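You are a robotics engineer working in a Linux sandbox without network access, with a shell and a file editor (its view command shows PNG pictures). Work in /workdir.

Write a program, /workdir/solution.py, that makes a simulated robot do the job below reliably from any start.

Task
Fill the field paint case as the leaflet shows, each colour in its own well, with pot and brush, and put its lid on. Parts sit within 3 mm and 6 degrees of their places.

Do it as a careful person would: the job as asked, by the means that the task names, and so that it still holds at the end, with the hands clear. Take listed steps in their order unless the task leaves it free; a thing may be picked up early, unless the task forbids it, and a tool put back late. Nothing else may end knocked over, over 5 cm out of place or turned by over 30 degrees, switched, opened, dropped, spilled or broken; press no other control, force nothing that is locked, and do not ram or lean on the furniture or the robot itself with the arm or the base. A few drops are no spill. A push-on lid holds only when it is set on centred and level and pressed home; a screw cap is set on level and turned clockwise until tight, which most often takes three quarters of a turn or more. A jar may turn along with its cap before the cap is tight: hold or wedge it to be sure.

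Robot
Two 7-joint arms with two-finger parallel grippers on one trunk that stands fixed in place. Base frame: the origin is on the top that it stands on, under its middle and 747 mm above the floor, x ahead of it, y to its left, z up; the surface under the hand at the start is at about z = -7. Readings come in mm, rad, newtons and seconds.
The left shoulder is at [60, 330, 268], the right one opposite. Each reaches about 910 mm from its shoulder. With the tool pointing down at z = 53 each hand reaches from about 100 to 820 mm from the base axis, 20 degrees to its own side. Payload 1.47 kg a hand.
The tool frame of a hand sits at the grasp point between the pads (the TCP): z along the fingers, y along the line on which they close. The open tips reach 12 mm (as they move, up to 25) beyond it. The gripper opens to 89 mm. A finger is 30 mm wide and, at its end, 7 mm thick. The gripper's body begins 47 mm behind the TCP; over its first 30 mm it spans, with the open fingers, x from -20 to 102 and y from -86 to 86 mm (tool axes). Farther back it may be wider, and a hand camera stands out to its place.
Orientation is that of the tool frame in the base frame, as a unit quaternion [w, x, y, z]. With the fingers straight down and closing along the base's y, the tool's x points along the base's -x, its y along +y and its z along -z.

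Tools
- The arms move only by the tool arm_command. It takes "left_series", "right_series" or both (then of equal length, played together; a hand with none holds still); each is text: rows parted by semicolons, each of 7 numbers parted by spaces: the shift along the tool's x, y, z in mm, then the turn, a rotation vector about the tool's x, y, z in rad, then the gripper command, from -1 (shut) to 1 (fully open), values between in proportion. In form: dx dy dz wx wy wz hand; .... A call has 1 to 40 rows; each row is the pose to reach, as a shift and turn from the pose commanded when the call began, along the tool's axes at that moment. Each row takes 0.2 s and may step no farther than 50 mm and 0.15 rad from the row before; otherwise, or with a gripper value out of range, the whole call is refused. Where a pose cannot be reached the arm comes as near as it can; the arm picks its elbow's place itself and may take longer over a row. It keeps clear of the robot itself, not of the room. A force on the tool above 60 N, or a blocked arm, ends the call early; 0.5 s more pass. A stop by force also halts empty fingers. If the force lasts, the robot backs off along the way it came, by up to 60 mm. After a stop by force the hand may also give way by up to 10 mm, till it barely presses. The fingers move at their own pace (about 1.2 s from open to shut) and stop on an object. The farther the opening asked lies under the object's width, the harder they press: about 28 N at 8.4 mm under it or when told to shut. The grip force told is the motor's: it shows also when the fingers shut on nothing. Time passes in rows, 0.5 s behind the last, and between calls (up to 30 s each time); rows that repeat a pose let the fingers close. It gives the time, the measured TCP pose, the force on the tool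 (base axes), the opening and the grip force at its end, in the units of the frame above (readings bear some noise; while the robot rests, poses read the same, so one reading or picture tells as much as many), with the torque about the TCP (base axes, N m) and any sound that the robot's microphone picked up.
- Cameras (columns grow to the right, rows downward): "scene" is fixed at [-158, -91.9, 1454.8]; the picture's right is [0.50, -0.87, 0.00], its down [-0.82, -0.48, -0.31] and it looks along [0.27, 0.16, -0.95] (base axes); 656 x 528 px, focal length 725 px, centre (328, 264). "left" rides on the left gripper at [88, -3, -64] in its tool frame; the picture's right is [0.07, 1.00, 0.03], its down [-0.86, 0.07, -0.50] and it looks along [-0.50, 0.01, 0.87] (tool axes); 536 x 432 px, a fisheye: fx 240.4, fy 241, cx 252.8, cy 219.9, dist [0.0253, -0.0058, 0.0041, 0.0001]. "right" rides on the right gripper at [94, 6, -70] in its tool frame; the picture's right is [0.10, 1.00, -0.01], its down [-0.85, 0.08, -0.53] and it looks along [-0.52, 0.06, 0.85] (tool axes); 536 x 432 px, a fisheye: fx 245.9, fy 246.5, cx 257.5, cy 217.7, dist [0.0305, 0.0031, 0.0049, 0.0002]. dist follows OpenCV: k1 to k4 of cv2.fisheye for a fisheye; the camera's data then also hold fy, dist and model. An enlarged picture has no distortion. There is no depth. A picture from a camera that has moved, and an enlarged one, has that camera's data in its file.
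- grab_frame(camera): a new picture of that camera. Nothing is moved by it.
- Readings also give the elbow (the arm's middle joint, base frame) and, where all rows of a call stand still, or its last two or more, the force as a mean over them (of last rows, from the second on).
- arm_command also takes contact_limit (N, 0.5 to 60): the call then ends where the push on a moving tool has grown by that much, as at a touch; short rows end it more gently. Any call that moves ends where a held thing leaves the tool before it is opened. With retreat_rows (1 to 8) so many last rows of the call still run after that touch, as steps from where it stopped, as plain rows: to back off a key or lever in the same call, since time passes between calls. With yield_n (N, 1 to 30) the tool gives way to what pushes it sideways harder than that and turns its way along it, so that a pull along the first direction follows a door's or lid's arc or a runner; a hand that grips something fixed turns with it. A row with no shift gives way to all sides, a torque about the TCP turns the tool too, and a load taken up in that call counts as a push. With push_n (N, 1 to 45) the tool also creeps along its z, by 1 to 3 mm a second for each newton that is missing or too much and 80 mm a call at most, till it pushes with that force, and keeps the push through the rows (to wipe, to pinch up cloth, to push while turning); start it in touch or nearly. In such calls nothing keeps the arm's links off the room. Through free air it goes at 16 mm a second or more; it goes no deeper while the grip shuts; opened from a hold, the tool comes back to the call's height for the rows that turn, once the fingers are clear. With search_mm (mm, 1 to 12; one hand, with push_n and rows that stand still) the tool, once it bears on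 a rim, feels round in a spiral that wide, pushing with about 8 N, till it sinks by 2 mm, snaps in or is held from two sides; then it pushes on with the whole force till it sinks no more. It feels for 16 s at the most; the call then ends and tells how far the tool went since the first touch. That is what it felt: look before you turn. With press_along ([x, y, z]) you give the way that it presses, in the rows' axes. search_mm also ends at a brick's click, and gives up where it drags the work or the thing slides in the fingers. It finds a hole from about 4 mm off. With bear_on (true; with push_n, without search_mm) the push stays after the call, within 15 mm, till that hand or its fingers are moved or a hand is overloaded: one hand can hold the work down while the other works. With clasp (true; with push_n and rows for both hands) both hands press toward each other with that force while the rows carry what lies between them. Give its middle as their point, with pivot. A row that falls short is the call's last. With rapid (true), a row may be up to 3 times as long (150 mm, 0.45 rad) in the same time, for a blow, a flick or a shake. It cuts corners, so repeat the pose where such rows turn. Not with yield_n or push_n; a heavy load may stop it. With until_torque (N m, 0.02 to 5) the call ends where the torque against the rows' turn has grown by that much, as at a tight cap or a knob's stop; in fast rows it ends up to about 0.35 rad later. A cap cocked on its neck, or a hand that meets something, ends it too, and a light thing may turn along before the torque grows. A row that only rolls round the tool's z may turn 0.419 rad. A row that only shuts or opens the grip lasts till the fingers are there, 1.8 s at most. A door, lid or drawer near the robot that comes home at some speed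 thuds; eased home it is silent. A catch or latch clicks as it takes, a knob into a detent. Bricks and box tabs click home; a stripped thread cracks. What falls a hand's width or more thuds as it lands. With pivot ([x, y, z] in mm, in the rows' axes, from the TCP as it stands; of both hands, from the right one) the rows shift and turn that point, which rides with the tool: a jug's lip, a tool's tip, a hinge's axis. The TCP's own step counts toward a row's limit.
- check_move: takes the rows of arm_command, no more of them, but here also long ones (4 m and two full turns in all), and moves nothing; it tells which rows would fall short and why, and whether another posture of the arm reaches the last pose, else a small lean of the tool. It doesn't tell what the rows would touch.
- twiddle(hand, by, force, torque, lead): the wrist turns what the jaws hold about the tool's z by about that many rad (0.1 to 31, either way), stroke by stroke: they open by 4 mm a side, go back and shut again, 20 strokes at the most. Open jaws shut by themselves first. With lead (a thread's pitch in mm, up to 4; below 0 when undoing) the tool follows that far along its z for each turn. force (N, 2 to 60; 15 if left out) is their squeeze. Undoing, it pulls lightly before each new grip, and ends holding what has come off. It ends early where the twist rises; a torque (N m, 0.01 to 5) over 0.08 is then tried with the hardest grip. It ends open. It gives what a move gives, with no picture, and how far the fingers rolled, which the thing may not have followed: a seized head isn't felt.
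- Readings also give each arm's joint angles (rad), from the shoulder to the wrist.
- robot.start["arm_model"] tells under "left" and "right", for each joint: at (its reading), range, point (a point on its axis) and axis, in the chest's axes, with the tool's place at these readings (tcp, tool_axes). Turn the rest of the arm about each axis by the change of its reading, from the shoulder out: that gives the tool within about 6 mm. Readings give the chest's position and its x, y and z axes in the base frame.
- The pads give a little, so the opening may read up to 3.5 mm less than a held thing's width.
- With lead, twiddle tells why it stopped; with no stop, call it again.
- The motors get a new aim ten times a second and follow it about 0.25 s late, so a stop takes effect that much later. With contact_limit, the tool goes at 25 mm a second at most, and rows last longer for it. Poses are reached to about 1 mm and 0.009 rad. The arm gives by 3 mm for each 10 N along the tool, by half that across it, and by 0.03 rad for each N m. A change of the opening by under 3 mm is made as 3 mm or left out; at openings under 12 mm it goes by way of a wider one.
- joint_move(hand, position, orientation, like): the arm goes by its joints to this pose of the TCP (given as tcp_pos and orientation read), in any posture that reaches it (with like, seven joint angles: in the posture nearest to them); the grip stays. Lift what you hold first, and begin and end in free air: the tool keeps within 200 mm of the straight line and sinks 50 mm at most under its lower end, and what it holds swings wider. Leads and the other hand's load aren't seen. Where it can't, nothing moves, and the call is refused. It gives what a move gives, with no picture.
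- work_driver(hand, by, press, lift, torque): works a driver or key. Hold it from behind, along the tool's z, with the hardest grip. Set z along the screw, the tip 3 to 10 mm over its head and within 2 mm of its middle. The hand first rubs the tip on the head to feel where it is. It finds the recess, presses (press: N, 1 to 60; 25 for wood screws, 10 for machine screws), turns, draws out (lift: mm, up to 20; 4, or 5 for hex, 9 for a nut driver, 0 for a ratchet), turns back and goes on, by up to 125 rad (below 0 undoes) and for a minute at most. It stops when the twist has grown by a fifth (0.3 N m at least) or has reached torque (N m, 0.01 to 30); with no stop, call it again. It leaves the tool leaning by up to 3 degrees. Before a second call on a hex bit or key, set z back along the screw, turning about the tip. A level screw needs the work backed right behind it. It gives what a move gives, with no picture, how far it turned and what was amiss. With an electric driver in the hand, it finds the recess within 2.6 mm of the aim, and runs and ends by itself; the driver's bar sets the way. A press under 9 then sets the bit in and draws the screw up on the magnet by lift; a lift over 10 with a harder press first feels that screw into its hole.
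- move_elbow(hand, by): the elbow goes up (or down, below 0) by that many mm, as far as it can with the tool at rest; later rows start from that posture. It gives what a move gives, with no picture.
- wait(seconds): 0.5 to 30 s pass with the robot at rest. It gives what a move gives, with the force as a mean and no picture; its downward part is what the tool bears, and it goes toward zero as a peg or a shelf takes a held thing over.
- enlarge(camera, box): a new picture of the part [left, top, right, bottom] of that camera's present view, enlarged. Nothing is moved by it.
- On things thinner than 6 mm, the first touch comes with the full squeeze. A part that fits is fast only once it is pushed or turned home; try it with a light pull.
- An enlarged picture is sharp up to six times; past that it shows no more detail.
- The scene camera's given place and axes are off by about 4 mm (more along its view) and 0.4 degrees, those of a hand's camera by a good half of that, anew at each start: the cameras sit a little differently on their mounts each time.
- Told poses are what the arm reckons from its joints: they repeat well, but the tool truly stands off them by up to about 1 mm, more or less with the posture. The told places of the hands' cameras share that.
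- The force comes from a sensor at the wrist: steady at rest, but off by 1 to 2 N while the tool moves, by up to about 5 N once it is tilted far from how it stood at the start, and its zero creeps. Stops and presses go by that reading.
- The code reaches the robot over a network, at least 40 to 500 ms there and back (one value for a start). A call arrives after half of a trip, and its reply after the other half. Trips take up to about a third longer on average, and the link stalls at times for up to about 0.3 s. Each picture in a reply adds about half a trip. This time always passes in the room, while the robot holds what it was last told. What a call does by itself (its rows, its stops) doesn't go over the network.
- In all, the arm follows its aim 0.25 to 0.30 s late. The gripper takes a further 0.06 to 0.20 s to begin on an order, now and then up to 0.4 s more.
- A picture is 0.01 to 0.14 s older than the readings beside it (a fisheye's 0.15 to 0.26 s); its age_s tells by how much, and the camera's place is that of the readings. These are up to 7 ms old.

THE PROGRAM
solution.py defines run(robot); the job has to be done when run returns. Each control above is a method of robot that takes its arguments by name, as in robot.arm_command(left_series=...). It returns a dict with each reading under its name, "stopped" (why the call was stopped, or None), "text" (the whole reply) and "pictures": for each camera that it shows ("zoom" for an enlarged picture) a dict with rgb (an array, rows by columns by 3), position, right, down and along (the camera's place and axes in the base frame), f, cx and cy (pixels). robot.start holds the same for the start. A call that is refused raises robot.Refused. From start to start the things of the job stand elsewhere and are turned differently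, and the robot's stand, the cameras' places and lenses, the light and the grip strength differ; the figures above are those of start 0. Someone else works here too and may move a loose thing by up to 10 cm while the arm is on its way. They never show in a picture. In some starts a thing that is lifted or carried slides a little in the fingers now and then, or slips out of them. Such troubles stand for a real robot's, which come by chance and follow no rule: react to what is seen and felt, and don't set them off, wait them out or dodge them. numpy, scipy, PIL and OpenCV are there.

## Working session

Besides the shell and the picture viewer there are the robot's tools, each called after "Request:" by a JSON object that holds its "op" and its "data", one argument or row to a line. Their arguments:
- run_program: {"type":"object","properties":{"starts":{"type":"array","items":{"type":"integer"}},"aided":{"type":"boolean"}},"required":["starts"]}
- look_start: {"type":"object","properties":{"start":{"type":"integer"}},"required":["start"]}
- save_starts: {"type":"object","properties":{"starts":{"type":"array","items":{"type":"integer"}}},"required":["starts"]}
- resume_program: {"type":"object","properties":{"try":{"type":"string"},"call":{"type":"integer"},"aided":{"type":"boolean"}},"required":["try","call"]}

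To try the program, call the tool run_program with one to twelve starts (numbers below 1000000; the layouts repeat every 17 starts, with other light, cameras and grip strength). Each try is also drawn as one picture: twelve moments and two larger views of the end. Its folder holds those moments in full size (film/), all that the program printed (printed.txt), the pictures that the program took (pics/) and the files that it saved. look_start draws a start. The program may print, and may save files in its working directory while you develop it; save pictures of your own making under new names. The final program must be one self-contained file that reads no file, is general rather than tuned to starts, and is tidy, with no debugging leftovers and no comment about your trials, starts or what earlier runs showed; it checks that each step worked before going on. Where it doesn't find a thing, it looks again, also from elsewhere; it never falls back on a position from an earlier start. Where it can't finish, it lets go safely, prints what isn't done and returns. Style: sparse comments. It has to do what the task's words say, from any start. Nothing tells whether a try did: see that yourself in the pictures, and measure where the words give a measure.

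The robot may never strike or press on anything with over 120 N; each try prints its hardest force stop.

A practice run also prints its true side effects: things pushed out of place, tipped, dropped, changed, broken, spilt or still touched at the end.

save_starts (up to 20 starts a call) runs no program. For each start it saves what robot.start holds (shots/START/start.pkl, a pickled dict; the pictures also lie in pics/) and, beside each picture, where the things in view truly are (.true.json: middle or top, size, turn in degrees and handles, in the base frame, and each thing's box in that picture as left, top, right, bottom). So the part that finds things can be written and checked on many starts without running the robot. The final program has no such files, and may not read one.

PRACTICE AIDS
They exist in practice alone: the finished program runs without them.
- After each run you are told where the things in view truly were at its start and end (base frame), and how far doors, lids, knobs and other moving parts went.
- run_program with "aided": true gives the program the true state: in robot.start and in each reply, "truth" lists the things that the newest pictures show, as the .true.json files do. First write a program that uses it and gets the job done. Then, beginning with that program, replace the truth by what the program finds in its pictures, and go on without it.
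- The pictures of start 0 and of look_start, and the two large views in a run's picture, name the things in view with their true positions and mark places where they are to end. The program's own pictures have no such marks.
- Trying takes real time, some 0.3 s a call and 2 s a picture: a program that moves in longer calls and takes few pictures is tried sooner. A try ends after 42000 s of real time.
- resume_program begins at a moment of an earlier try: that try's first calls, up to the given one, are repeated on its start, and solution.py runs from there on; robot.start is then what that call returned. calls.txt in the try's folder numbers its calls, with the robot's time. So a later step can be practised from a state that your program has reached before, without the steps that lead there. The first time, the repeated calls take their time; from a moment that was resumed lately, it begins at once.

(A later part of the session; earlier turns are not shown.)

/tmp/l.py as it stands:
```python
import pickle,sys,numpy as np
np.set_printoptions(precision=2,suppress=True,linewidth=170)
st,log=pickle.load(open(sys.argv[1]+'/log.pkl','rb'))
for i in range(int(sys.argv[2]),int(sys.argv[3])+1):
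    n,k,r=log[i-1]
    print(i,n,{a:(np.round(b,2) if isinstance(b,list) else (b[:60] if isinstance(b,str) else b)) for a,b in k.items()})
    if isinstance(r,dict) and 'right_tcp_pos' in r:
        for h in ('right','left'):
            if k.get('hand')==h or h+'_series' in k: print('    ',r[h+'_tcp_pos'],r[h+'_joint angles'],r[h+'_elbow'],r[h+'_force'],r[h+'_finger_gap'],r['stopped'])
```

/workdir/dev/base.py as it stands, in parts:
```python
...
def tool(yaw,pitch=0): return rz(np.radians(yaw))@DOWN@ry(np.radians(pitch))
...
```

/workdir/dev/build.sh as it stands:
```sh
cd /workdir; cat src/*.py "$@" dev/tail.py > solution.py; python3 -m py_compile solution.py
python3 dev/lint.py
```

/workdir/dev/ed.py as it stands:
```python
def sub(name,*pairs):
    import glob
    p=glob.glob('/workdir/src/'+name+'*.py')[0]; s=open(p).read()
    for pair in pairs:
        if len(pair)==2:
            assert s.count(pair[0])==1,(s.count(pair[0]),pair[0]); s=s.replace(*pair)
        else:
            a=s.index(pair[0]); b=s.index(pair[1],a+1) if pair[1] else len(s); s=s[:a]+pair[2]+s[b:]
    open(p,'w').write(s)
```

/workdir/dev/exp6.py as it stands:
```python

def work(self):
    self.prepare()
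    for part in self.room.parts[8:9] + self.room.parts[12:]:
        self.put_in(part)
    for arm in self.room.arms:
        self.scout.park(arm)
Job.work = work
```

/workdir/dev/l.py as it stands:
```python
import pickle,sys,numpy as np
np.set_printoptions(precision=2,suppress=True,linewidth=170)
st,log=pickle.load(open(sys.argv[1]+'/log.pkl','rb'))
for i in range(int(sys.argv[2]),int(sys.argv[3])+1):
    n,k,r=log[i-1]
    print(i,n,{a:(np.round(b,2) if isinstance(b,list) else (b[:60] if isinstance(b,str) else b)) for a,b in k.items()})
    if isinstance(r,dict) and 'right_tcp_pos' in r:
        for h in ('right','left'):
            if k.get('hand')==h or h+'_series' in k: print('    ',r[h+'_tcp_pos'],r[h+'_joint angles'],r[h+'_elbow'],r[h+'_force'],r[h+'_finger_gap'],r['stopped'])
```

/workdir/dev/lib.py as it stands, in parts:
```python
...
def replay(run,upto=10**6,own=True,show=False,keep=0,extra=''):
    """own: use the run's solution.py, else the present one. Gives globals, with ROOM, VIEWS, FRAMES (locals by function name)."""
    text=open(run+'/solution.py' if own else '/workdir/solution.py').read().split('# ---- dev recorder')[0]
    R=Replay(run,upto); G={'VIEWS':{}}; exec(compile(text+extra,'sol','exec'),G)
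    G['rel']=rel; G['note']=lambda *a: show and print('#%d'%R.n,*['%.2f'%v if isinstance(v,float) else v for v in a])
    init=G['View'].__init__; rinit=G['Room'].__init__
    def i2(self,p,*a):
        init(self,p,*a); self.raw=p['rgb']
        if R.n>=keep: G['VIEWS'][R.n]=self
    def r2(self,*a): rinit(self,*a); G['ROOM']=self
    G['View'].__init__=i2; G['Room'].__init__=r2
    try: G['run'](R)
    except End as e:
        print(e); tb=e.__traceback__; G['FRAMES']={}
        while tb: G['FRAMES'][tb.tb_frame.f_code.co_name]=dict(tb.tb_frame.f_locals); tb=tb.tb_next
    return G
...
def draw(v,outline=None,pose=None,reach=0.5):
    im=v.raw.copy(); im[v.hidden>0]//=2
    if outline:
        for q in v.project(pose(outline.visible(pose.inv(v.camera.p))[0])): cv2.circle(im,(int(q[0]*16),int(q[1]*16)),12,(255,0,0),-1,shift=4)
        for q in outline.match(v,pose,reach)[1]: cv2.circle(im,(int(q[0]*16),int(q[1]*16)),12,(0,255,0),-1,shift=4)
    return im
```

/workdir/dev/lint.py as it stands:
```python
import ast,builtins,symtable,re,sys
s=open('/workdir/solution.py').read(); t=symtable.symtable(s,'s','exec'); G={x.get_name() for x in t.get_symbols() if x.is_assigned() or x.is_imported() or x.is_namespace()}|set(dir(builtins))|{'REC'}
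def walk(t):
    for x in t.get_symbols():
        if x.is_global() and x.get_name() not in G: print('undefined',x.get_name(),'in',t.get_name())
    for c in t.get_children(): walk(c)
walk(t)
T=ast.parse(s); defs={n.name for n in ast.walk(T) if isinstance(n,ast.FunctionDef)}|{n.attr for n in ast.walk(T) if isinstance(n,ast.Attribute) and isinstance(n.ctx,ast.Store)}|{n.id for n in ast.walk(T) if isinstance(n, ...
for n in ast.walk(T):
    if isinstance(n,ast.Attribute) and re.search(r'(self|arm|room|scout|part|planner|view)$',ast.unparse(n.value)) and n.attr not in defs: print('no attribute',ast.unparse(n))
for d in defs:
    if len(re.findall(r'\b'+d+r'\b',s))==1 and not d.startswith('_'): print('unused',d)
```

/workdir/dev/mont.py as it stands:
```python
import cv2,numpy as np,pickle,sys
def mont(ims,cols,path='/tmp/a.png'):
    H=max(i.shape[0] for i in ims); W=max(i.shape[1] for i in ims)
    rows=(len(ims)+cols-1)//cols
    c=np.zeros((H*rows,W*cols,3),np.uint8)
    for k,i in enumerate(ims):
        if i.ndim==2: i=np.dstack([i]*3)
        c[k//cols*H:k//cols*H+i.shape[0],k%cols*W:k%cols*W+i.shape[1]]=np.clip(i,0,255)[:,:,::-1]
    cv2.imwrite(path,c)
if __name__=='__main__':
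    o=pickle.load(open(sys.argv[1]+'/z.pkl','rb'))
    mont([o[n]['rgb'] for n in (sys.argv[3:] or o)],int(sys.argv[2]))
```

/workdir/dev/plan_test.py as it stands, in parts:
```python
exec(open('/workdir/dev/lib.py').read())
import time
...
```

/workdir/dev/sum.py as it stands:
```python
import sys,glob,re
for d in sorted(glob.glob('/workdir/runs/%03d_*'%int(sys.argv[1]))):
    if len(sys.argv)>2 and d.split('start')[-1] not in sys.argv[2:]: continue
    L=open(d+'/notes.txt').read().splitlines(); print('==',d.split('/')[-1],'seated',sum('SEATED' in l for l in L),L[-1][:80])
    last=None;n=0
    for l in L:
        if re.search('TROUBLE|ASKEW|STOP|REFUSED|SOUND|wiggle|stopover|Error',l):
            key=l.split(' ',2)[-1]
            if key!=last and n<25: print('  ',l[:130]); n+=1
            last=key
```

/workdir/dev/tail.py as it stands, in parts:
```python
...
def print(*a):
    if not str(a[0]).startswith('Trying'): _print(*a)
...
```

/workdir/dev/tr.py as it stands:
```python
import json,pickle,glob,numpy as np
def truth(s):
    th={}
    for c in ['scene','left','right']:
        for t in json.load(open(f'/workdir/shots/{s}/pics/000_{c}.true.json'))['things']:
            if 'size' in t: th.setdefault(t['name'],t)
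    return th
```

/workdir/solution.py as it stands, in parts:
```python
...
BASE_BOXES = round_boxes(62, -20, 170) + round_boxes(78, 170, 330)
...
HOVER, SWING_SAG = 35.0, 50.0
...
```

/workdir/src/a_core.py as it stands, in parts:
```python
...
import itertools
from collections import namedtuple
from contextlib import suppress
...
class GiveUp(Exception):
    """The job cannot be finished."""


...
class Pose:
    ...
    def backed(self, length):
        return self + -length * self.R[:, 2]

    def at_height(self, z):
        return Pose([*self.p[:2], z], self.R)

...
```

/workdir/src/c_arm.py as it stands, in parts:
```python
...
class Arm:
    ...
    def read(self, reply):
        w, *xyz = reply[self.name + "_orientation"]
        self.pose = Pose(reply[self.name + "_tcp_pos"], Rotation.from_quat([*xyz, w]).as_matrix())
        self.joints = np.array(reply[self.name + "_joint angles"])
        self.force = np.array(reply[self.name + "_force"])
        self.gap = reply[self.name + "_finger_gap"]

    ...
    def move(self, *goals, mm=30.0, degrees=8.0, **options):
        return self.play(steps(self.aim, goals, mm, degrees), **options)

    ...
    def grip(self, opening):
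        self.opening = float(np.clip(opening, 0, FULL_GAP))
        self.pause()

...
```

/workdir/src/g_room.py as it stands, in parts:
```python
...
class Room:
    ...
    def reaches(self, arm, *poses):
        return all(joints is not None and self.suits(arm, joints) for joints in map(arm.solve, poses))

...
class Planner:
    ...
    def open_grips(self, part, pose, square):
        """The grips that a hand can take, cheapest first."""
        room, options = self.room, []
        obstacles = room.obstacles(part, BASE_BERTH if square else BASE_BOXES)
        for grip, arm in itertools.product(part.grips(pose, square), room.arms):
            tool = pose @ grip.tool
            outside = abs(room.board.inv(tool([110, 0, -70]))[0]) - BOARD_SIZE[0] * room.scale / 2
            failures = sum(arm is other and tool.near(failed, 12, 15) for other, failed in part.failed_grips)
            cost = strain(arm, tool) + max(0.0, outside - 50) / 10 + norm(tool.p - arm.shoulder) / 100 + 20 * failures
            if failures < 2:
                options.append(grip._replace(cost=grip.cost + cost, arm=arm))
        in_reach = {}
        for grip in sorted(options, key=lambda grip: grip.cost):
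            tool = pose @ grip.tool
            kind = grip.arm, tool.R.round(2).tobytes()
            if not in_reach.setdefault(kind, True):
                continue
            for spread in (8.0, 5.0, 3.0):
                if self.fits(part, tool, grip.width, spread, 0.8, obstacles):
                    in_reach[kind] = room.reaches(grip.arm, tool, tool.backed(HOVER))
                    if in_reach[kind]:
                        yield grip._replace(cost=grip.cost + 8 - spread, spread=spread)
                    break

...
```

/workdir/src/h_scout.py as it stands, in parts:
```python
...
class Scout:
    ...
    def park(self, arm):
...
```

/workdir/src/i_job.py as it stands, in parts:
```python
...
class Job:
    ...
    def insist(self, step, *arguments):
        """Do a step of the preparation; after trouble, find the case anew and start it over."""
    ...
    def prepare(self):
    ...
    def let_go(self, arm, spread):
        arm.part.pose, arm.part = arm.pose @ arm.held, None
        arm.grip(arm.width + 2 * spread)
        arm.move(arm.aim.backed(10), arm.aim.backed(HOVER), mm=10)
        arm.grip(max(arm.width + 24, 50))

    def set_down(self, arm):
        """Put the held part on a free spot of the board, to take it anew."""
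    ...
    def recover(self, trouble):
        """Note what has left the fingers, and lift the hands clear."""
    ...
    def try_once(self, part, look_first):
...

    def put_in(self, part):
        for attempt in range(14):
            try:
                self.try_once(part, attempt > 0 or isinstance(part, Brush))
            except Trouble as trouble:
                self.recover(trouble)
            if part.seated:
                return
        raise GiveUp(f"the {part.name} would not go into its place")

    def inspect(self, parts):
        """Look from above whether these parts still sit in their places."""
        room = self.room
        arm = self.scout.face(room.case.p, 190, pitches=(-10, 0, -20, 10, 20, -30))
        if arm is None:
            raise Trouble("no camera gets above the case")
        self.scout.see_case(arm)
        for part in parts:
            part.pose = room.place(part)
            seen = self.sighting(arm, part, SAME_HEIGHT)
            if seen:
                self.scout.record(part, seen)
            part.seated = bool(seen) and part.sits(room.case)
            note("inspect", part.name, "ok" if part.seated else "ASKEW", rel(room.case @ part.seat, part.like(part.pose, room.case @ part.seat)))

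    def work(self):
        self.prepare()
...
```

```bash
cd /workdir && cat > /tmp/e.py <<'EOF'
exec(open('/workdir/dev/ed.py').read())
sub('a',("from collections import namedtuple","from collections import Counter, namedtuple"),
('"""The job cannot be finished."""','"""Trying the same step again is of no use."""'))
sub('g',
("        in_reach = {}\n","        out_of_reach = Counter()\n"),
("            if not in_reach.setdefault(kind, True):\n","            if out_of_reach[kind] > 4:\n"),
("""                    in_reach[kind] = room.reaches(grip.arm, tool, tool.backed(HOVER))
                    if in_reach[kind]:
                        yield grip._replace(cost=grip.cost + 8 - spread, spread=spread)
""","""                    if room.reaches(grip.arm, tool, tool.backed(HOVER)):
                        yield grip._replace(cost=grip.cost + 8 - spread, spread=spread)
                    else:
                        out_of_reach[kind] += 1
"""))
sub('i',
("    def put_in(self, part):","    def inspect(",'''    def put_in(self, part):
        try:
            for attempt in range(14):
                if part.seated:
                    return
                try:
                    self.try_once(part, attempt > 0 or isinstance(part, Brush))
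                except Trouble as trouble:
                    self.recover(trouble)
        except GiveUp as reason:
            print(f"Leaving the {part.name} for now: {reason}")
        self.empty_hands()

    def empty_hands(self):
        arm = self.room.carrier
        with suppress(Trouble):
            if arm:
                self.set_down(arm)
        with suppress(Trouble):
            if arm and arm.part:
                arm.move(arm.aim.at_height(self.room.table_top), mm=4.0, contact_limit=3)
        with suppress(Trouble):
            if arm and arm.part:
                self.let_go(arm, 3.0)

'''),
("    def work(self):",None,'''    def work(self):
        self.prepare()
        *contents, lid = self.room.parts
        for _ in range(3):
            for part in contents:
                self.put_in(part)
            self.insist(self.inspect, [part for part in contents if part.seated])
            if all(part.seated for part in contents):
                self.put_in(lid)
                return

    def finish(self):
        self.empty_hands()
        for arm in self.room.arms:
            with suppress(Trouble):
                self.scout.park(arm)
        missing = [part.name for part in self.room.parts if not part.seated]
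        if not self.room.parts:
            print("Not done: nothing has been put into the case.")
        elif missing:
            print("Not done. Not in place: " + ", ".join(missing))
        else:
            print("Done: the case is filled and its lid is on.")


def run(robot):
    job = Job(robot)
    try:
        job.work()
    except (GiveUp, robot.Refused) as reason:
        print(f"Stopping: {reason}")
    finally:
        job.finish()
'''))
EOF
python3 /tmp/e.py; sh dev/build.sh dev/exp6.py
```

```text
(no output)
```

Request:
{"op": "run_program", "data": {
  "starts": [2,13,1],
  "aided": true
}}

```text
start 2: the program ran to its end; ended at 564 s after 453 calls; force stops 0; side effects: none; picture: runs/021_start2/film.png
truly, at the start (base frame, mm): large yellow paint pan middle [209.0, 156.0, 10.0], turned 174.0 degrees; large orange paint pan middle [253.0, -380.0, 10.0], turned 28.0 degrees; large red paint pan middle [147.0, -2.0, -1.0], turned 49.0 degrees; large pink paint pan middle [282.0, -361.0, 10.0], turned 32.0 degrees; large purple paint pan middle [137.0, -413.0, -1.0], turned 120.0 degrees; large blue paint pan middle [252.0, -437.0, 10.0], turned -86.0 degrees; large teal paint pan middle [168.0, 57.0, -1.0], turned -141.0 degrees; large green paint pan middle [172.0, -139.0, -1.0], turned -1.0 degrees; large beige paint pan middle [122.0, -254.0, -1.0], turned -51.0 degrees; large brown paint pan middle [250.0, 67.0, 10.0], turned 173.0 degrees; large grey paint pan middle [370.0, 129.0, 10.0], turned -135.0 degrees; large black paint pan middle [275.0, 264.0, 6.0], turned -3.0 degrees; steel water pot middle [451.0, 125.0, 14.0], turned -134.0 degrees; red travel brush middle [417.0, 19.0, 15.0], turned -86.0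 degrees; paint case lid middle [432.0, -353.0, 19.0], turned 102.0 degrees; paint work board middle [359.0, -125.0, 4.0], turned -86.0 degrees
truly, at the end (base frame, mm): large yellow paint pan middle [209.0, 156.0, 10.0], turned 173.0 degrees; large orange paint pan middle [253.0, -380.0, 10.0], turned 28.0 degrees; large red paint pan middle [147.0, -2.0, -1.0], turned 49.0 degrees; large pink paint pan middle [282.0, -361.0, 10.0], turned 32.0 degrees; large purple paint pan middle [137.0, -413.0, -1.0], turned 120.0 degrees; large blue paint pan middle [252.0, -437.0, 10.0], turned -86.0 degrees; large teal paint pan middle [168.0, 57.0, -1.0], turned -141.0 degrees; large green paint pan middle [172.0, -139.0, -1.0], turned -1.0 degrees; large beige paint pan middle [279.0, -52.0, 15.0], turned 94.0 degrees; large brown paint pan middle [250.0, 67.0, 10.0], turned 173.0 degrees; large grey paint pan middle [370.0, 129.0, 10.0], turned -135.0 degrees; large black paint pan middle [275.0, 265.0, 6.0], turned -1.0 degrees; steel water pot middle [312.0, -181.0, 19.0], turned -163.0 degrees; red travel brush middle [239.0, -72.0, 15.0], turned -86.0 degrees; paint case lid middle [291.0, -96.0, 40.0], turned 94.0 degrees; teal t-shirt middle [345.0, 475.0, 23.0], its own corners (two of the hem, then the upper outer ends) [[267.0, 491.0, -5.0], [336.0, 446.0, -2.0], [339.0, 389.0, -6.0], [284.0, 560.0, -6.0]], the middle of its top edge [445.0, 457.0, 2.0], 18% lying open
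Not done. Not in place: pan 1, pan 2, pan 3, pan 4, pan 5, pan 6, pan 7, pan 8, pan 10, pan 11, pan 12
real 645 s, cpu 75 s, 282 MB

start 13: the program ran to its end; ended at 484 s after 326 calls; force stops 0; side effects: none; picture: runs/021_start13/film.png
truly, at the start (base frame, mm): large yellow paint pan middle [340.0, 212.0, 15.0], turned -11.0 degrees; large orange paint pan middle [361.0, -422.0, 15.0], turned -48.0 degrees; large red paint pan middle [218.0, 215.0, 15.0], turned -30.0 degrees; large pink paint pan middle [229.0, -302.0, 5.0], turned -82.0 degrees; large purple paint pan middle [234.0, -244.0, 5.0], turned -90.0 degrees; large blue paint pan middle [124.0, -6.0, 5.0], turned 102.0 degrees; large teal paint pan middle [334.0, 278.0, 10.0], turned -136.0 degrees; large green paint pan middle [364.0, -342.0, 15.0], turned -138.0 degrees; large beige paint pan middle [210.0, -63.0, 5.0], turned -159.0 degrees; large brown paint pan middle [242.0, 83.0, 15.0], turned -144.0 degrees; large grey paint pan middle [331.0, -283.0, 15.0], turned 31.0 degrees; large black paint pan middle [188.0, 249.0, 5.0], turned -89.0 degrees; steel water pot middle [464.0, 165.0, 19.0], turned -179.0 degrees; red travel brush middle [436.0, 37.0, 21.0], turned -79.0 degrees; paint case lid middle [517.0, -349.0, 24.0], turned 108.0 degrees; field paint case middle [326.0, -90.0, 23.0], turned -79.0 degrees
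truly, at the end (base frame, mm): large yellow paint pan middle [340.0, 212.0, 15.0], turned -11.0 degrees; large orange paint pan middle [361.0, -422.0, 15.0], turned -48.0 degrees; large red paint pan middle [218.0, 215.0, 15.0], turned -30.0 degrees; large pink paint pan middle [229.0, -302.0, 5.0], turned -82.0 degrees; large purple paint pan middle [234.0, -244.0, 5.0], turned -90.0 degrees; large blue paint pan middle [124.0, -6.0, 5.0], turned 102.0 degrees; large teal paint pan middle [334.0, 280.0, 10.0], turned -134.0 degrees; large green paint pan middle [364.0, -342.0, 15.0], turned -138.0 degrees; large beige paint pan middle [309.0, -48.0, 20.0], turned -79.0 degrees; large brown paint pan middle [243.0, 83.0, 15.0], turned -144.0 degrees; large grey paint pan middle [332.0, -283.0, 15.0], turned 31.0 degrees; large black paint pan middle [188.0, 249.0, 5.0], turned -89.0 degrees; steel water pot middle [358.0, -170.0, 24.0], turned -178.0 degrees; red travel brush middle [271.0, -70.0, 20.0], turned -80.0 degrees; paint case lid middle [326.0, -90.0, 45.0], turned 101.0 degrees; teal t-shirt middle [312.0, 484.0, 29.0], its own corners (two of the hem, then the upper outer ends) [[232.0, 490.0, 1.0], [306.0, 454.0, 4.0], [316.0, 398.0, 0.0], [241.0, 561.0, 0.0]], the middle of its top edge [413.0, 478.0, 8.0], 18% lying open
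Not done. Not in place: pan 1, pan 2, pan 3, pan 4, pan 5, pan 6, pan 7, pan 8, pan 10, pan 11, pan 12
real 497 s, cpu 18 s, 286 MB

start 1: the program ran to its end; ended at 674 s after 464 calls; force stops 0; side effects: none; picture: runs/021_start1/film.png
truly, at the start (base frame, mm): large yellow paint pan middle [305.0, 667.0, 7.0], turned 85.0 degrees; large orange paint pan middle [97.0, 122.0, 2.0], turned -118.0 degrees; large red paint pan middle [198.0, -51.0, 13.0], turned -71.0 degrees; large pink paint pan middle [286.0, 15.0, 13.0], turned 97.0 degrees; large purple paint pan middle [250.0, 134.0, 13.0], turned 126.0 degrees; large blue paint pan middle [362.0, 630.0, 13.0], turned 10.0 degrees; large teal paint pan middle [137.0, 482.0, 2.0], turned 35.0 degrees; large green paint pan middle [266.0, 522.0, 13.0], turned 5.0 degrees; large beige paint pan middle [331.0, 493.0, 13.0], turned 39.0 degrees; large brown paint pan middle [249.0, 683.0, 7.0], turned 72.0 degrees; large grey paint pan middle [141.0, 28.0, 2.0], turned -73.0 degrees; large black paint pan middle [249.0, -85.0, 13.0], turned 15.0 degrees; steel water pot middle [459.0, 550.0, 17.0], turned 59.0 degrees; red travel brush middle [441.0, 396.0, 14.0], turned 102.0 degrees; paint case lid middle [404.0, 31.0, 22.0], turned 92.0 degrees; paint case leaflet middle [622.0, 248.0, 129.0], turned -94.0 degrees
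truly, at the end (base frame, mm): large yellow paint pan middle [305.0, 667.0, 7.0], turned 86.0 degrees; large orange paint pan middle [97.0, 122.0, 2.0], turned -118.0 degrees; large red paint pan middle [198.0, -51.0, 13.0], turned -71.0 degrees; large pink paint pan middle [286.0, 15.0, 13.0], turned 97.0 degrees; large purple paint pan middle [250.0, 134.0, 13.0], turned 126.0 degrees; large blue paint pan middle [362.0, 630.0, 13.0], turned 10.0 degrees; large teal paint pan middle [137.0, 482.0, 2.0], turned 35.0 degrees; large green paint pan middle [266.0, 522.0, 13.0], turned 5.0 degrees; large beige paint pan middle [281.0, 350.0, 17.0], turned 86.0 degrees; large brown paint pan middle [249.0, 683.0, 7.0], turned 72.0 degrees; large grey paint pan middle [141.0, 28.0, 2.0], turned -73.0 degrees; large black paint pan middle [249.0, -85.0, 13.0], turned 15.0 degrees; steel water pot middle [297.0, 218.0, 22.0], turned 24.0 degrees; red travel brush middle [238.0, 340.0, 17.0], turned -95.0 degrees; paint case lid middle [287.0, 304.0, 43.0], turned 86.0 degrees; teal t-shirt middle [422.0, 863.0, 26.0], its own corners (two of the hem, then the upper outer ends) [[346.0, 889.0, -2.0], [409.0, 835.0, 1.0], [404.0, 779.0, -3.0], [374.0, 956.0, -3.0]], the middle of its top edge [518.0, 831.0, 5.0], 18% lying open
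Not done. Not in place: pan 1, pan 2, pan 3, pan 4, pan 5, pan 6, pan 7, pan 8, pan 10, pan 11, pan 12, brush
real 2291 s, cpu 1634 s, 282 MB
```

```bash
cd /workdir && python3 dev/sum.py 21; for s in 2 13; do echo == $s; grep -v "assign\|exam\|CHECK" runs/021_start$s/notes.txt | tail -n +8 | cut -c1-150; done
```

```text
== 021_start1 seated 3 #461 t668 SEATED lid [ 0.4 -0.5  0.7  0.   0.   0.1]
   #191 t222 ASKEW brush [  -5.5    0.1    0.2    0.1    0.  -179.5]
   #198 t236 TROUBLE there is no room to take the brush
   #221 t272 ASKEW brush [15.7 -1.7 15.6 -0.  -6.3 -0.9]
   #221 t272 TROUBLE the brush lies otherwise than it seemed
   #232 t293 TROUBLE there is no room to take the brush
   #274 t367 REFUSED joint_move it found no way there; nothing moved
   #274 t367 TROUBLE there is no way to the brush
   #291 t396 ASKEW brush [ 47.5  -0.3   5.1   0.6 -30.3   2.1]
   #294 t400 TROUBLE the left hand met something
   #313 t428 ASKEW brush [  2.9  -0.1  -0.7 -21.7   0.3 177.2]
   #313 t428 TROUBLE the brush lies otherwise than it seemed
   #330 t454 ASKEW brush [ 14.8  -0.5 -12.1  -0.4  30.3   1.4]
   #330 t454 TROUBLE the brush lies otherwise than it seemed
   #345 t480 TROUBLE the brush is not where it was
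   #359 t498 TROUBLE there is no room to take the brush
   #423 t619 STOP stopped in row 4 (left hand): the held thing left the tool; the commanded pose is now the measured one
   #423 t619 TROUBLE stopped in row 4 (left hand): the held thing left the tool; the commanded pose is now the measured one
== 021_start13 seated 4 #323 t477 SEATED lid [ 0.  -0.5  0.5  0.1 -0.1 -0. ]
   #147 t202 TROUBLE the pan 9 lies otherwise than it seemed
   #170 t235 TROUBLE the right hand met something
   #194 t271 TROUBLE the pan 9 lies otherwise than it seemed
== 021_start2 seated 4 #450 t559 SEATED lid [-0.9 -0.1  0.6  0.   0.   0.1]
   #152 t157 TROUBLE there is no way to the pan 9
   #190 t195 TROUBLE there is no room to take the pan 9
   #270 t332 stopover [ 265.32 -265.57   36.59] 138.00 3.75
   #342 t424 ASKEW brush [ 3.9  0.2 -0.  -0.  -0.1 -0.8]
   #368 t459 TROUBLE the pot is not where it was
== 2
#69 t92 leaflet True [157.1 266.4  26.1  60.4  -0.1  -0.7]
#145 t147 board 0.88 [35.1 67.  -8.9 -0.  -0.  -0. ]
#145 t147 clutter [array([404.,  68.,   5.,   2.]), array([422.,  69.,   5.,   2.]), array([410.,  -8.,   5.,   2.]), array([428.,  -7.,   5.,   2.])]
#145 t147 no stand left 16.58
#145 t147 no stand left 19.25
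#145 t147 no stand left 23.27
#147 t152 no stand left 25.89
#148 t152 no stand left 26.41
#149 t152 grip pan 9 left 27.08 21.16 8.00 [  0.   -8.3 -23.8  -7.9  -7.9 -89.8]
#152 t157 TROUBLE there is no way to the pan 9
#170 t187 crossed 2 [ 121.49 -252.93    0.1 ] 0.68 [  1.2   0.2  -1.6   1.6 -16.   -0.2]
#170 t187 no stand left 15.98
#170 t187 no stand left 19.89
#170 t187 no stand left 20.60
#174 t195 no stand left 21.29
#174 t195 no stand left 22.76
#174 t195 no stand left 26.61
#175 t195 no stand left 27.99
#176 t195 no stand left 30.17
#177 t195 no stand left 35.12
#178 t195 no stand left 35.54
#179 t195 no stand left 36.81
#180 t195 no stand left 42.56
#181 t195 no stand right 44.39
#182 t195 no stand left 45.18
#183 t195 no stand left 45.49
#184 t195 no stand left 45.81
#185 t195 no stand right 49.80
#186 t195 no stand left 50.08
#187 t195 no stand left 50.11
#188 t195 no stand left 51.67
#189 t195 no stand left 53.05
#190 t195 no stand left 55.87
#190 t195 TROUBLE there is no room to take the pan 9
#209 t248 crossed 2 [ 121.7  -252.94   -0.6 ] 0.54 [ 0.1 -0.1 -2.3  0.5 -6.4 -0. ]
#209 t248 no stand left 24.32
#213 t255 no stand left 28.61
#213 t255 no stand left 31.07
#214 t255 no stand left 34.27
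#215 t255 no stand left 34.40
#216 t255 no stand left 35.97
#216 t255 no stand left 41.69
#216 t255 no stand left 42.69
#217 t255 no stand right 44.14
#218 t255 no stand left 45.13
#218 t255 no stand left 46.80
#219 t255 no stand left 47.18
#220 t255 no stand left 49.88
#221 t255 no stand left 51.14
#222 t255 no stand left 53.51
#223 t255 no stand left 55.83
#224 t255 no stand left 57.88
#224 t255 TROUBLE there is no room to take the pan 9
#243 t298 crossed 2 [ 121.9  -253.13    0.05] 0.76 [-0.1 -0.1 -1.5  0.5 -2.  -0. ]
#247 t305 no stand left 19.31
#248 t305 no stand left 20.11
#248 t305 no stand left 22.64
#249 t305 no stand left 24.61
#250 t305 no stand left 25.90
#251 t305 no stand left 26.07
#252 t305 no stand left 26.44
#253 t305 no stand left 29.95
#254 t305 no stand left 32.23
#255 t305 grip pan 9 left 33.20 21.16 8.00 [  0.  -16.  -25.2 -31.3  31.3  86. ]
#265 t325 gap 21.10 [ 0.2  0.2 -0.1]
#268 t327 held pan 9 0.68 [-0.1  0.3 -0.6 -1.6  3.7  0. ] 21.10
#270 t332 stopover [ 265.32 -265.57   36.59] 138.00 3.75
#285 t356 crossed 2 [ 271.13 -281.31   11.4 ] 0.86 [ 0.1 -0.2 -0.7 -0.4 -0.9 -0. ]
#286 t356 grip pan 9 right 4.19 32.61 8.00 [  2.    0.  -23.1   0.    0.    0. ]
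#295 t367 gap 32.80 [ 0.  -0.2  0.3]
#300 t372 held pan 9 0.70 [ 1.1 -0.3 -1.4  0.4 -0.3  0.6] 32.80
#301 t372 case 0.81 [ 0.1 -0.3 -0.1  0.  -0.  -0. ]
#303 t380 insert pan 9 -0.46 [ 0.8 -1.2  1.3] [ 0.3  0.6 -0.5  0.1  0.2  0. ]
#304 t381 pressed -0.96 [-1.1 -1.7  5.9] 32.40
#310 t385 case 0.83 [-0.   0.8 -0.1 -0.  -0.  -0.4]
#310 t385 SEATED pan 9 [-0.8 -0.3  1.   0.1  0.6 -0.4]
#319 t399 crossed 2 [416.45  19.26  11.23] 0.88 [-1.2 -4.7 -5.7  0.1  3.6 -3.4]
#320 t399 grip brush left 6.41 11.50 8.00 [   8.1    0.   -20.6   -0.    -0.  -180. ]
#329 t410 gap 11.30 [ 0.  -0.1  0.1]
#334 t415 held brush 0.56 [-0.5 -0.5  0.   0.  -0.1  0.7] 11.30
#335 t415 case 0.87 [ 1.4 -0.2 -0.5  0.  -0.   0. ]
#337 t420 insert brush -0.46 [-0.1  0.1  0.5] [-0.1  0.3 -0.5 -0.  -0.2 -0. ]
#342 t424 case 0.85 [-0.3  0.1 -0.1 -0.  -0.  -0. ]
#342 t424 ASKEW brush [ 3.9  0.2 -0.  -0.  -0.1 -0.8]
#352 t440 crossed 2 [239.53 -70.03  14.51] 0.91 [-0.  -0.3 -1.3  0.   1.2 -0.1]
#353 t440 grip brush right 14.41 11.50 8.00 [ 28.5   0.  -23.6   0.    0.    0. ]
#359 t446 case 0.75 [-1.   0.3  0.9  0.  -0.  -0. ]
#359 t446 SEATED brush [-0.8  0.1 -1.3  0.   0.7 -0.2]
#363 t452 grip pot left 5.37 38.46 8.00 [   0.     0.   -20.3   -0.    -0.  -120. ]
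#368 t459 TROUBLE the pot is not where it was
#380 t472 crossed 2 [439.53 219.34   9.65] 0.53 [  3.1   1.9  -5.4   7.6 -14.8   1. ]
#381 t472 grip pot left 12.95 38.46 8.00 [ -4.3   2.5 -23.3   0.    0.  150. ]
#386 t478 TROUBLE the pot is not where it was
#398 t492 crossed 2 [436.69 217.38  14.43] 0.83 [ 0.2  0.  -0.5  0.  -1.1  0. ]
#399 t492 grip pot left 4.63 38.46 8.00 [   0.     0.   -20.3   -0.    -0.  -150. ]
#408 t502 gap 37.80 [-0.2  0.1  0.4]
#413 t509 held pot 0.74 [-0.5 -0.  -0.5  0.2  0.1 -0. ] 37.80
#414 t509 case 0.68 [ 1.4 -1.  -1.1 -0.   0.   0. ]
#416 t516 insert pot 0.43 [ 0.  -0.2  0.3] [ 0.4 -0.3  0.4  0.1 -0.1 -0.1]
#417 t517 pressed 0.13 [-0.1 -0.3  0.6] 37.80
#423 t522 case 0.70 [ 1.2  0.4  0.1 -0.   0.  -0.1]
#423 t522 SEATED pot [-0.6  0.1  0.4  0.  -0.   0. ]
#427 t526 grip lid right 5.87 15.36 8.00 [  0.   0. -29.   0.   0. -90.]
#436 t536 gap 15.20 [0.1 0.2 0.1]
#441 t541 held lid 0.73 [ 0.1  0.4 -0.2 -0.2 -0.1  0. ] 15.20
#442 t541 case 0.74 [-1.   0.9  0.7 -0.   0.  -0. ]
#444 t550 insert lid 0.55 [-1.4 -1.5  2.3] [ 0.   0.   0.5 -0.1 -0.1  0.1]
#445 t554 pressed -4.25 [-10.3  -9.8  38.5] 15.20
#450 t559 SEATED lid [-0.9 -0.1  0.6  0.   0.   0.1]
== 13
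#68 t112 leaflet True [168.3 263.8  25.9  60.5   0.4   0. ]
#140 t190 board 0.86 [33.8 67.3 -8.7  0.   0.  -0.1]
#140 t190 clutter [array([419.,  85.,   5.,   1.]), array([436.,  88.,   5.,   2.]), array([433.,  10.,   5.,   1.]), array([451.,  13.,   5.,   1.])]
#141 t190 grip pan 9 right 5.29 32.11 8.00 [   0.     0.   -23.2   -0.    -0.  -180. ]
#147 t202 TROUBLE the pan 9 lies otherwise than it seemed
#160 t220 crossed 2 [209.74 -63.22   4.24] 0.73 [ 0.3 -0.4 -1.8 -0.9 -2.9  0.1]
#161 t220 grip pan 9 right 5.72 32.11 8.00 [   2.     0.   -23.2   -0.    -0.  -180. ]
#170 t235 TROUBLE the right hand met something
#184 t253 crossed 2 [209.93 -63.54   4.03] 0.74 [ 0.2 -0.4 -1.7 -2.1 -2.8  0.3]
#188 t260 grip pan 9 left 8.06 32.11 8.00 [  2.    0.  -23.2   0.    0.    0. ]
#194 t271 TROUBLE the pan 9 lies otherwise than it seemed
#211 t298 crossed 2 [209.83 -63.26   4.06] 0.76 [-0.4 -0.2 -2.2 -1.8  0.5  0.1]
#215 t304 grip pan 9 left 8.08 32.11 8.00 [  2.    0.  -23.2   0.    0.    0. ]
#225 t320 gap 32.00 [ 0.4 -0.2  0.5]
#230 t326 held pan 9 0.67 [ 1.5  0.3 -1.1  0.  -0.7  0.1] 32.00
#231 t326 case 0.94 [ 1.7  0.4  0.9  0.  -0.  -0. ]
#233 t334 insert pan 9 -0.07 [-0.2 -0.1  1.7] [ 0.2  0.7 -0.1 -0.  -0.1 -0. ]
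#234 t336 pressed -0.47 [-0.6  1.6  5.2] 32.00
#240 t342 case 0.93 [-0.  -0.1  0.   0.  -0.  -0. ]
#240 t342 SEATED pan 9 [ 0.8  0.2  0.5 -0.2 -0.5  0.1]
#247 t354 crossed 2 [436.7   36.53  20.96] 0.92 [ 0.1 -0.2  0.2 -0.  -0.6 -0.3]
#248 t354 grip brush left 5.91 11.32 8.00 [   8.     0.   -20.6   -0.    -0.  -180. ]
#257 t369 gap 11.30 [0.4 0.1 0.3]
#262 t375 held brush 0.61 [-0.3 -0.2 -0.1  0.  -0.1  0.1] 11.30
#263 t375 case 0.85 [ 0.1  0.3 -0.2  0.  -0.   0. ]
#265 t381 insert brush -0.62 [0.4 0.  0.1] [-0.1 -0.4 -0.6 -0.1 -0.3  0.2]
#270 t386 case 0.85 [-0.1 -0.1  0.2  0.  -0.  -0. ]
#270 t386 SEATED brush [ 1.5  0.3 -0.3 -0.  -0.1 -0.6]
#271 t386 grip pot left 5.24 37.87 8.00 [   0.     0.   -20.6   -0.    -0.  -120. ]
#281 t403 gap 36.80 [0.6 0.  0.3]
#286 t410 held pot 0.72 [-0.4  0.4  0.1  0.4  0.2 -0. ] 36.80
#287 t410 case 0.72 [-0.2 -0.4 -0.5 -0.  -0.  -0. ]
#289 t418 insert pot 0.75 [0.  0.4 1.4] [ 0.4 -0.5  0.7  0.1 -0.1 -0.2]
#290 t420 pressed 0.25 [-0.9  2.6  5.9] 36.80
#296 t426 case 0.77 [ 0.3  0.   0.4 -0.   0.  -0. ]
#296 t426 SEATED pot [ 0.6  0.7  0.3 -0.   0.   0. ]
#300 t433 grip lid right 6.39 15.13 8.00 [  0.   0. -29.   0.   0. -90.]
#309 t448 gap 15.20 [-0.2 -0.1 -0.2]
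#314 t456 held lid 0.67 [ 0.1  0.7 -0.  -0.  -0.   0.1] 15.20
#315 t456 case 0.58 [-1.2  0.4 -1.  -0.  -0.   0.2]
#317 t466 insert lid 0.46 [-1.  -0.6  0.6] [-0.   0.8  0.5 -0.   0.1 -0. ]
#318 t470 pressed -4.14 [-10.4  -9.   36.1] 15.20
#323 t477 SEATED lid [ 0.  -0.5  0.5  0.1 -0.1 -0. ]
```

```bash
cd /workdir && grep -v "assign\|CHECK" runs/021_start1/notes.txt | awk '/grip brush/{f=1} f' | cut -c1-170 | head -70
```

```text
#169 t189 grip brush left 22.54 11.53 8.00 [ -9.1   0.  -20.5   0.    0.    0. ]
#174 t199 exam brush [441.11 395.24  12.32] 0.88 0.14 [ 0.8  0.1 -0.  -0.  -0.1 -0.1]
#178 t204 gap 11.20 [ 0.   0.5 -0.3]
#183 t213 held brush 0.70 [-0.1 -0.2 -0.1  0.  -0.1  0.3] 11.20
#184 t213 case 0.77 [-0.   0.3 -0.3  0.  -0.   0. ]
#186 t218 insert brush -0.95 [ 0.2  0.4 -0.3] [ 0.7  0.3 -0.9  0.  -0.1  0.1]
#190 t222 exam brush [238.95 341.72  18.11] 0.58 0.04 [  -5.6    0.     0.2    0.1   12.5 -179.1]
#191 t222 case 0.76 [-0.1 -0.  -0.1 -0.  -0.  -0. ]
#191 t222 ASKEW brush [  -5.5    0.1    0.2    0.1    0.  -179.5]
#195 t230 exam brush [239.43 347.25  18.26] 0.75 13.54 [ -44.9   -0.4   22.3  -18.4  -10.3 -177.8]
#198 t236 exam brush [239.43 347.25  18.26] 0.70 34.64 [-37.4   0.6  22.3  53.2  -4.4 171.4]
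#198 t236 crossed 2 [235.96 298.03   9.82] 0.58 [ -2.   -4.2 -30.7   0.   13.3  -0.2]
#198 t236 TROUBLE there is no room to take the brush
#203 t247 exam brush [236.6  298.81  18.92] 0.53 13.73 [-41.    1.9   5.1   9.2  -3.7 177.9]
#204 t247 exam brush [239.98 340.16  21.79] 0.88 14.77 [ 3.8  2.  17.6  0.5 -6.8  0.4]
#207 t252 exam brush [245.43 336.8   38.74] 0.85 11.08 [-1.7 -5.8 -1.8  3.2 -1.5 -2.5]
#210 t258 exam brush [245.43 336.8   38.74] 0.78 8.93 [27.4 -7.6 -1.3 -5.1  1.6 -2.7]
#210 t258 crossed 2 [237.85 318.18  33.55] 0.75 [19.3 -1.  -6.7  0.   4.2 -0.6]
#213 t262 no stand right 8.01
#214 t262 grip brush right 10.34 11.53 8.00 [  0.    0.  -20.5   0.    0.    0. ]
#220 t272 exam brush [237.85 318.18  33.55] 0.64 6.29 [-7.6 -3.   0.7 -0.2 -0.  -1.6]
#221 t272 case 0.77 [ 0.9 -0.9 -0.2  0.  -0.  -0.5]
#221 t272 ASKEW brush [15.7 -1.7 15.6 -0.  -6.3 -0.9]
#221 t272 TROUBLE the brush lies otherwise than it seemed
#228 t286 exam brush [235.35 325.98  33.38] 0.74 12.14 [26.4  1.7 -0.4 -9.3 -1.5  0.8]
#232 t293 exam brush [235.35 325.98  33.38] 0.66 36.98 [ -27.     1.   -21.4   46.4    6.8 -170.4]
#232 t293 crossed 2 [237.92 339.21   4.47] 0.58 [ -43.6    4.4  -25.5    1.6    0.  -178.1]
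#232 t293 TROUBLE there is no room to take the brush
#237 t305 exam brush [198.56 200.39   6.32] 0.63 2.83 [ 0.4 -0.5 -1.1 -2.2 -3.5  1.6]
#238 t305 exam brush [235.77 299.24  16.41] 0.31 37.44 [ -2.6   1.3   5.5 -26.7   3.1   0.9]
#241 t309 exam brush [198.06 200.06   5.19] 0.35 0.08 [ -9.4 -16.8  -0.   -0.1   0.  179. ]
#244 t316 exam brush [198.06 200.06   5.19] 0.31 0.69 [  0.5 -17.2   0.1   1.1  -0.  178.9]
#244 t316 TROUBLE there is no room to take the brush
#249 t326 exam brush [237.02 290.32  28.88] 0.78 26.26 [ 1.6  5.6  7.5 -4.   9.6 -6.7]
#250 t326 exam brush [243.81 401.09  14.56] 0.79 50.43 [-58.5  35.5 -16.1 -26.   -4.9 139.1]
#253 t331 exam brush [238.08 289.64  35.53] 0.70 15.33 [ -0.1  -3.2   2.2  14.1 -18.1   4.5]
#256 t337 exam brush [238.08 289.64  35.53] 0.66 33.29 [ -3.   -2.1   0.    0.8 -46.5   5.2]
#256 t337 crossed 2 [234.16 297.4    6.81] 0.68 [-10.6  -8.7 -28.8   0.   -2.7   1. ]
#256 t337 TROUBLE there is no room to take the brush
#261 t348 exam brush [239.35 340.63  19.16] 0.63 37.77 [41.9  2.3  8.2 44.4 13.5 -6.7]
#262 t348 exam brush [200.14 205.61   8.5 ] 0.46 2.81 [18.  58.7 -2.5 -1.1  4.1 88.5]
#263 t348 exam brush [239.16 298.71  26.43] 0.72 33.90 [ -0.9   0.5   6.7 -13.7  11.8   0.6]
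#266 t353 exam brush [241.28 298.51  32.87] 0.78 27.41 [  1.2  -5.2   5.1  26.2 -19.3  10.7]
#269 t360 exam brush [241.28 298.51  32.87] 0.67 34.64 [ -2.   -4.6   3.   16.2 -48.   15.9]
#269 t360 crossed 2 [235.24 296.27   4.72] 0.47 [ -1.  -15.4 -28.8   0.5  -8.7   7.2]
#272 t364 grip brush right 7.31 11.53 8.00 [  8.2   0.  -20.5   0.    0.    0. ]
#274 t367 REFUSED joint_move it found no way there; nothing moved
#274 t367 TROUBLE there is no way to the brush
#279 t376 exam brush [235.71 296.64  37.33] 0.78 6.54 [ 0.7 -0.3 -0.4  3.6 -3.   0. ]
#282 t382 exam brush [235.71 296.64  37.33] 0.75 40.87 [ -0.7   0.5  -0.6   2.6 -38.3   3.4]
#282 t382 crossed 2 [235.35 297.22  23.02] 0.67 [ -2.6  -1.  -13.7   0.8 -24.7   3.5]
#283 t382 grip brush left 38.50 11.53 5.00 [  -6.4   -0.   -22.2   11.     0.  -179.7]
#290 t396 exam brush [235.35 297.22  23.02] 0.73 30.32 [ 2.4 -0.4 -1.4  0.   0.   0. ]
#291 t396 case 0.83 [-0.7  0.6  0.2 -0.  -0.   0.4]
#291 t396 ASKEW brush [ 47.5  -0.3   5.1   0.6 -30.3   2.1]
#294 t400 TROUBLE the left hand met something
#300 t407 exam brush [234.83 294.43  23.06] 0.84 17.91 [-39.4   2.   18.1  24.5  17.4 176.6]
#303 t414 exam brush [234.83 294.43  23.06] 0.69 37.24 [ 0.6  0.9  5.2 -2.8 -6.8 -0. ]
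#303 t414 crossed 2 [235.83 300.61  26.79] 0.67 [ -37.7   -0.7   -1.5    0.9    0.  -179.1]
#306 t419 grip brush right 22.38 11.53 8.00 [  7.5   0.  -22.2   0.    7.    0. ]
#312 t428 exam brush [235.83 300.61  26.79] 0.57 13.99 [-39.2  -0.7  -0.6   0.    0.9 177.7]
#313 t428 case 0.76 [ 0.8 -0.8 -0.5  0.  -0.  -0.4]
#313 t428 ASKEW brush [  2.9  -0.1  -0.7 -21.7   0.3 177.2]
#313 t428 TROUBLE the brush lies otherwise than it seemed
#320 t439 exam brush [237.75 338.44  16.74] 0.81 24.21 [ -41.1   -2.7    8.     6.7  -35.  -175. ]
#323 t446 exam brush [237.75 338.44  16.74] 0.71 19.74 [ -26.6   -1.6   10.3   -1.4   20.  -177.3]
#323 t446 crossed 2 [236.04 295.77   6.4 ] 0.75 [ -0.3 -10.6 -26.3   5.6  36.8 -16.6]
#324 t446 grip brush left 31.10 11.53 8.00 [ 46.9   0.  -20.5   0.    0.    0. ]
#329 t454 exam brush [236.04 295.77   6.4 ] 0.62 30.31 [-26.8  -0.5 -15.7  -0.3  -0.    0.5]
#330 t454 case 0.82 [-0.7  1.2  1.   0.  -0.   0.5]
```

```bash
cd /workdir && grep "#1[4-9][0-9] " runs/021_start13/notes.txt | grep -v assign | cut -c1-200; python3 dev/l.py runs/021_start13 166 171 | cut -c1-400; cat > /tmp/t3.py <<'EOF'
exec(open('/workdir/dev/lib.py').read())
G=replay('runs/021_start1',198,extra='\nprint=lambda *a:0\nPlanner.grips_for=lambda s,p:[]\n')
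V=G['VIEWS']; print(sorted(V)[-12:])
mont([draw(V[k]) for k in (174,183,190,191,195,198)],3)
EOF
python3 /tmp/t3.py
```

```text
#140 t190 exam pan 12 [ 337.77 -288.47   13.11] 0.72 1.40 [  1.7  -6.8   6.3 -37.8 -12.2   9.7]
#140 t190 board 0.86 [33.8 67.3 -8.7  0.   0.  -0.1]
#140 t190 clutter [array([419.,  85.,   5.,   1.]), array([436.,  88.,   5.,   2.]), array([433.,  10.,   5.,   1.]), array([451.,  13.,   5.,   1.])]
#141 t190 grip pan 9 right 5.29 32.11 8.00 [   0.     0.   -23.2   -0.    -0.  -180. ]
#147 t202 exam pan 9 [209.39 -60.07  14.06] 0.83 1.26 [ 0.2 -2.9 -7.5 -0.  -1.3  0.2]
#147 t202 TROUBLE the pan 9 lies otherwise than it seemed
#154 t211 exam pan 9 [210.62 -62.74   6.57] 0.69 1.65 [-0.4 -0.3  0.4  0.2 -1.6 -0. ]
#160 t220 exam pan 9 [210.62 -62.74   6.57] 0.81 0.43 [-1.3  0.2 -0.5 -0.4  0.2 -0. ]
#160 t220 crossed 2 [209.74 -63.22   4.24] 0.73 [ 0.3 -0.4 -1.8 -0.9 -2.9  0.1]
#161 t220 grip pan 9 right 5.72 32.11 8.00 [   2.     0.   -23.2   -0.    -0.  -180. ]
#167 t230 exam pan 9 [209.72 -63.16   4.74] 0.82 0.95 [ 0.6 -0.1  1.2  0.  -1.  -0.1]
#170 t235 TROUBLE the right hand met something
#178 t245 exam pan 9 [210.33 -63.02   5.9 ] 0.69 1.59 [-0.   0.1  0.7  0.2 -1.6 -0.1]
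#184 t253 exam pan 9 [210.33 -63.02   5.9 ] 0.82 0.63 [-0.8  0.1 -0.1 -0.6  0.3 -0. ]
#184 t253 crossed 2 [209.93 -63.54   4.03] 0.74 [ 0.2 -0.4 -1.7 -2.1 -2.8  0.3]
#188 t260 grip pan 9 left 8.06 32.11 8.00 [  2.    0.  -23.2   0.    0.    0. ]
#194 t271 exam pan 9 [209.89 -63.45   4.74] 0.84 0.53 [-1.3 -1.1  2.2 -0.2  0.5 -0.5]
#194 t271 TROUBLE the pan 9 lies otherwise than it seemed
166 arm_command {'right_series': '0.00000 0.00000 0.00000 0.00000 0.00000 0.00000 0.26365'}
     [207.4, -63.7, 63.0] [1.012, -0.218, 0.058, 2.826, 0.024, 0.536, 0.679] [50.9, -339.1, 565.0] [-0.1, -0.2, -0.5] 56.8 None
167 enlarge {'camera': 'right', 'box': array([232, 182, 322, 273])}
168 check_move {'right_series': '0.62044 0.08733 13.84094 0.00001 -0.00002 0.00097 0.26365;0.'}
169 arm_command {'right_series': '0.62048 0.08735 11.84094 0.00001 -0.00002 0.00097 0.08347;0.'}
     [208.6, -64.2, 50.8] [1.009, -0.171, 0.058, 2.831, 0.021, 0.482, 0.679] [57.9, -326.9, 566.1] [0.1, 0.0, -0.4] 48.8 None
170 arm_command {'right_series': '0.00000 0.00000 4.40000 0.00000 0.00000 0.00000 0.08347;0.00', 'contact_limit': 7}
     [208.7, -63.2, 31.7] [1.002, -0.091, 0.066, 2.834, 0.009, 0.401, 0.691] [70.9, -306.9, 565.0] [-0.7, -0.2, 2.5] 48.8 stopped in row 5 (right hand): the force on the tool changed by as much as was asked; the commanded pose now lies on the row's line, as far along as the tool got
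171 arm_command {'right_series': '0.00000 0.00000 0.00000 0.00000 0.00000 0.00000 0.08347;0.00'}
     [208.8, -63.2, 31.7] [1.002, -0.091, 0.065, 2.834, 0.01, 0.4, 0.691] [70.9, -306.9, 565.0] [-0.6, -0.3, 2.4] 48.8 None
diverged at 135: joint_move vs arm_command
[117, 118, 119, 124, 125, 126, 129, 130, 131, 132, 133, 134]Traceback (most recent call last):
  File "/tmp/t3.py", line 4, in <module>
    mont([draw(V[k]) for k in (174,183,190,191,195,198)],3)
               ~^^^
KeyError: 174
```

```bash
cd /workdir && python3 - <<'EOF'
s=open('dev/lib.py').read()
s=s.replace("    G['rel']=rel;","    G['Job'].finish=lambda s:0\n    G['rel']=rel;")
open('dev/lib.py','w').write(s)
EOF
cat > /tmp/t3.py <<'EOF'
exec(open('/workdir/dev/lib.py').read())
G=replay('runs/021_start1',198,show=True,extra='\nprint=lambda *a:0\n')
EOF
python3 /tmp/t3.py | tail -8; grep "^#13[0-6] " runs/021_start1/notes.txt; ls runs/021_start1/pics | wc -l;  ls runs/021_start1/pics | tail -3
```

```text
#190 exam brush [238.95 341.72  18.11] 0.58 0.04 [  -5.6    0.     0.2    0.1   12.5 -179.1]
#191 case 0.76 [-0.1 -0.  -0.1 -0.  -0.  -0. ]
#191 ASKEW brush [  -5.5    0.1    0.2    0.1    0.  -179.5]
#195 exam brush [239.43 347.25  18.26] 0.75 13.54 [ -44.9   -0.4   22.3  -18.4  -10.3 -177.8]
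#198 exam brush [239.43 347.25  18.26] 0.70 34.64 [-37.4   0.6  22.3  53.2  -4.4 171.4]
#198 crossed 2 [235.96 298.03   9.82] 0.58 [ -2.   -4.2 -30.7   0.   13.3  -0.2]
#198 TROUBLE there is no room to take the brush
end
#130 t143 exam pan 12 [248.45 -86.17  13.05] 0.83 0.61 [ 0.  -0.1 -0.4 -0.3 -0.4 -0.1]
#131 t143 exam pan 12 [141.18  29.03   5.64] 0.64 1.40 [-0.3  0.3 -1.4  2.   0.7 -0.6]
#132 t143 exam pan 12 [ 98.98 122.79   5.73] 0.79 13.23 [-1.6  0.9 -1.8  8.1 15.1  0. ]
#133 t143 exam pan 12 [197.59 -50.    15.14] 0.84 0.88 [-0.   0.1 -0.7  0.1 -0.6 -0. ]
#134 t143 exam pan 12 [268.07  11.92  14.8 ] 0.81 0.79 [-3.2  8.3 16.2 66.  15.3 20.2]
#134 t143 board 0.92 [32.8 68.5 -8.9  0.  -0.   0.5]
#134 t143 clutter [array([439., 453.,   4.,   3.]), array([428., 376.,   5.,  11.])]
#134 t143 assign pan 10 [249.46 683.53   6.46] 90.00 0.71 [0.49 0.32 0.24] [0.62 0.47 0.41]
#134 t143 assign pan 6 [361.95 629.56  12.6 ] 0.00 0.70 [0.37 0.44 0.78] [0.41 0.48 0.85]
#134 t143 assign pan 1 [305.63 667.96   7.43] 40.33 0.84 [1.02 0.9  0.23] [1.1  1.01 0.48]
#134 t143 assign pan 9 [330.89 493.8   12.6 ] 0.00 0.66 [0.95 0.83 0.62] [0.98 0.87 0.7 ]
#134 t143 assign pan 8 [266.8  522.79  12.6 ] 0.00 0.84 [0.33 0.59 0.26] [0.47 0.7  0.45]
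#134 t143 assign pan 7 [137.32 482.26   1.89] 0.00 0.79 [0.27 0.65 0.63] [0.37 0.72 0.74]
#134 t143 assign pan 5 [250.45 134.02  12.6 ] 0.00 0.83 [0.48 0.35 0.67] [0.5  0.4  0.68]
#134 t143 assign pan 12 [248.5  -86.33  12.6 ] 0.00 0.83 [0.23 0.23 0.24] [0.37 0.37 0.4 ]
#134 t143 assign pan 11 [141.5   26.88   1.89] 0.00 0.82 [0.75 0.75 0.83] [0.61 0.64 0.7 ]
#134 t143 assign pan 2 [ 97.52 121.67   1.89] 0.00 0.84 [1.03 0.66 0.51] [1.08 0.68 0.43]
#134 t143 assign pan 3 [197.81 -51.12  12.6 ] 0.00 0.84 [0.8  0.27 0.29] [0.95 0.44 0.43]
#134 t143 assign pan 4 [286.59  14.04  12.6 ] 0.00 0.81 [0.96 0.53 0.75] [1.1  0.69 0.85]
294
501_zoom.png
509_zoom.json
509_zoom.png
```

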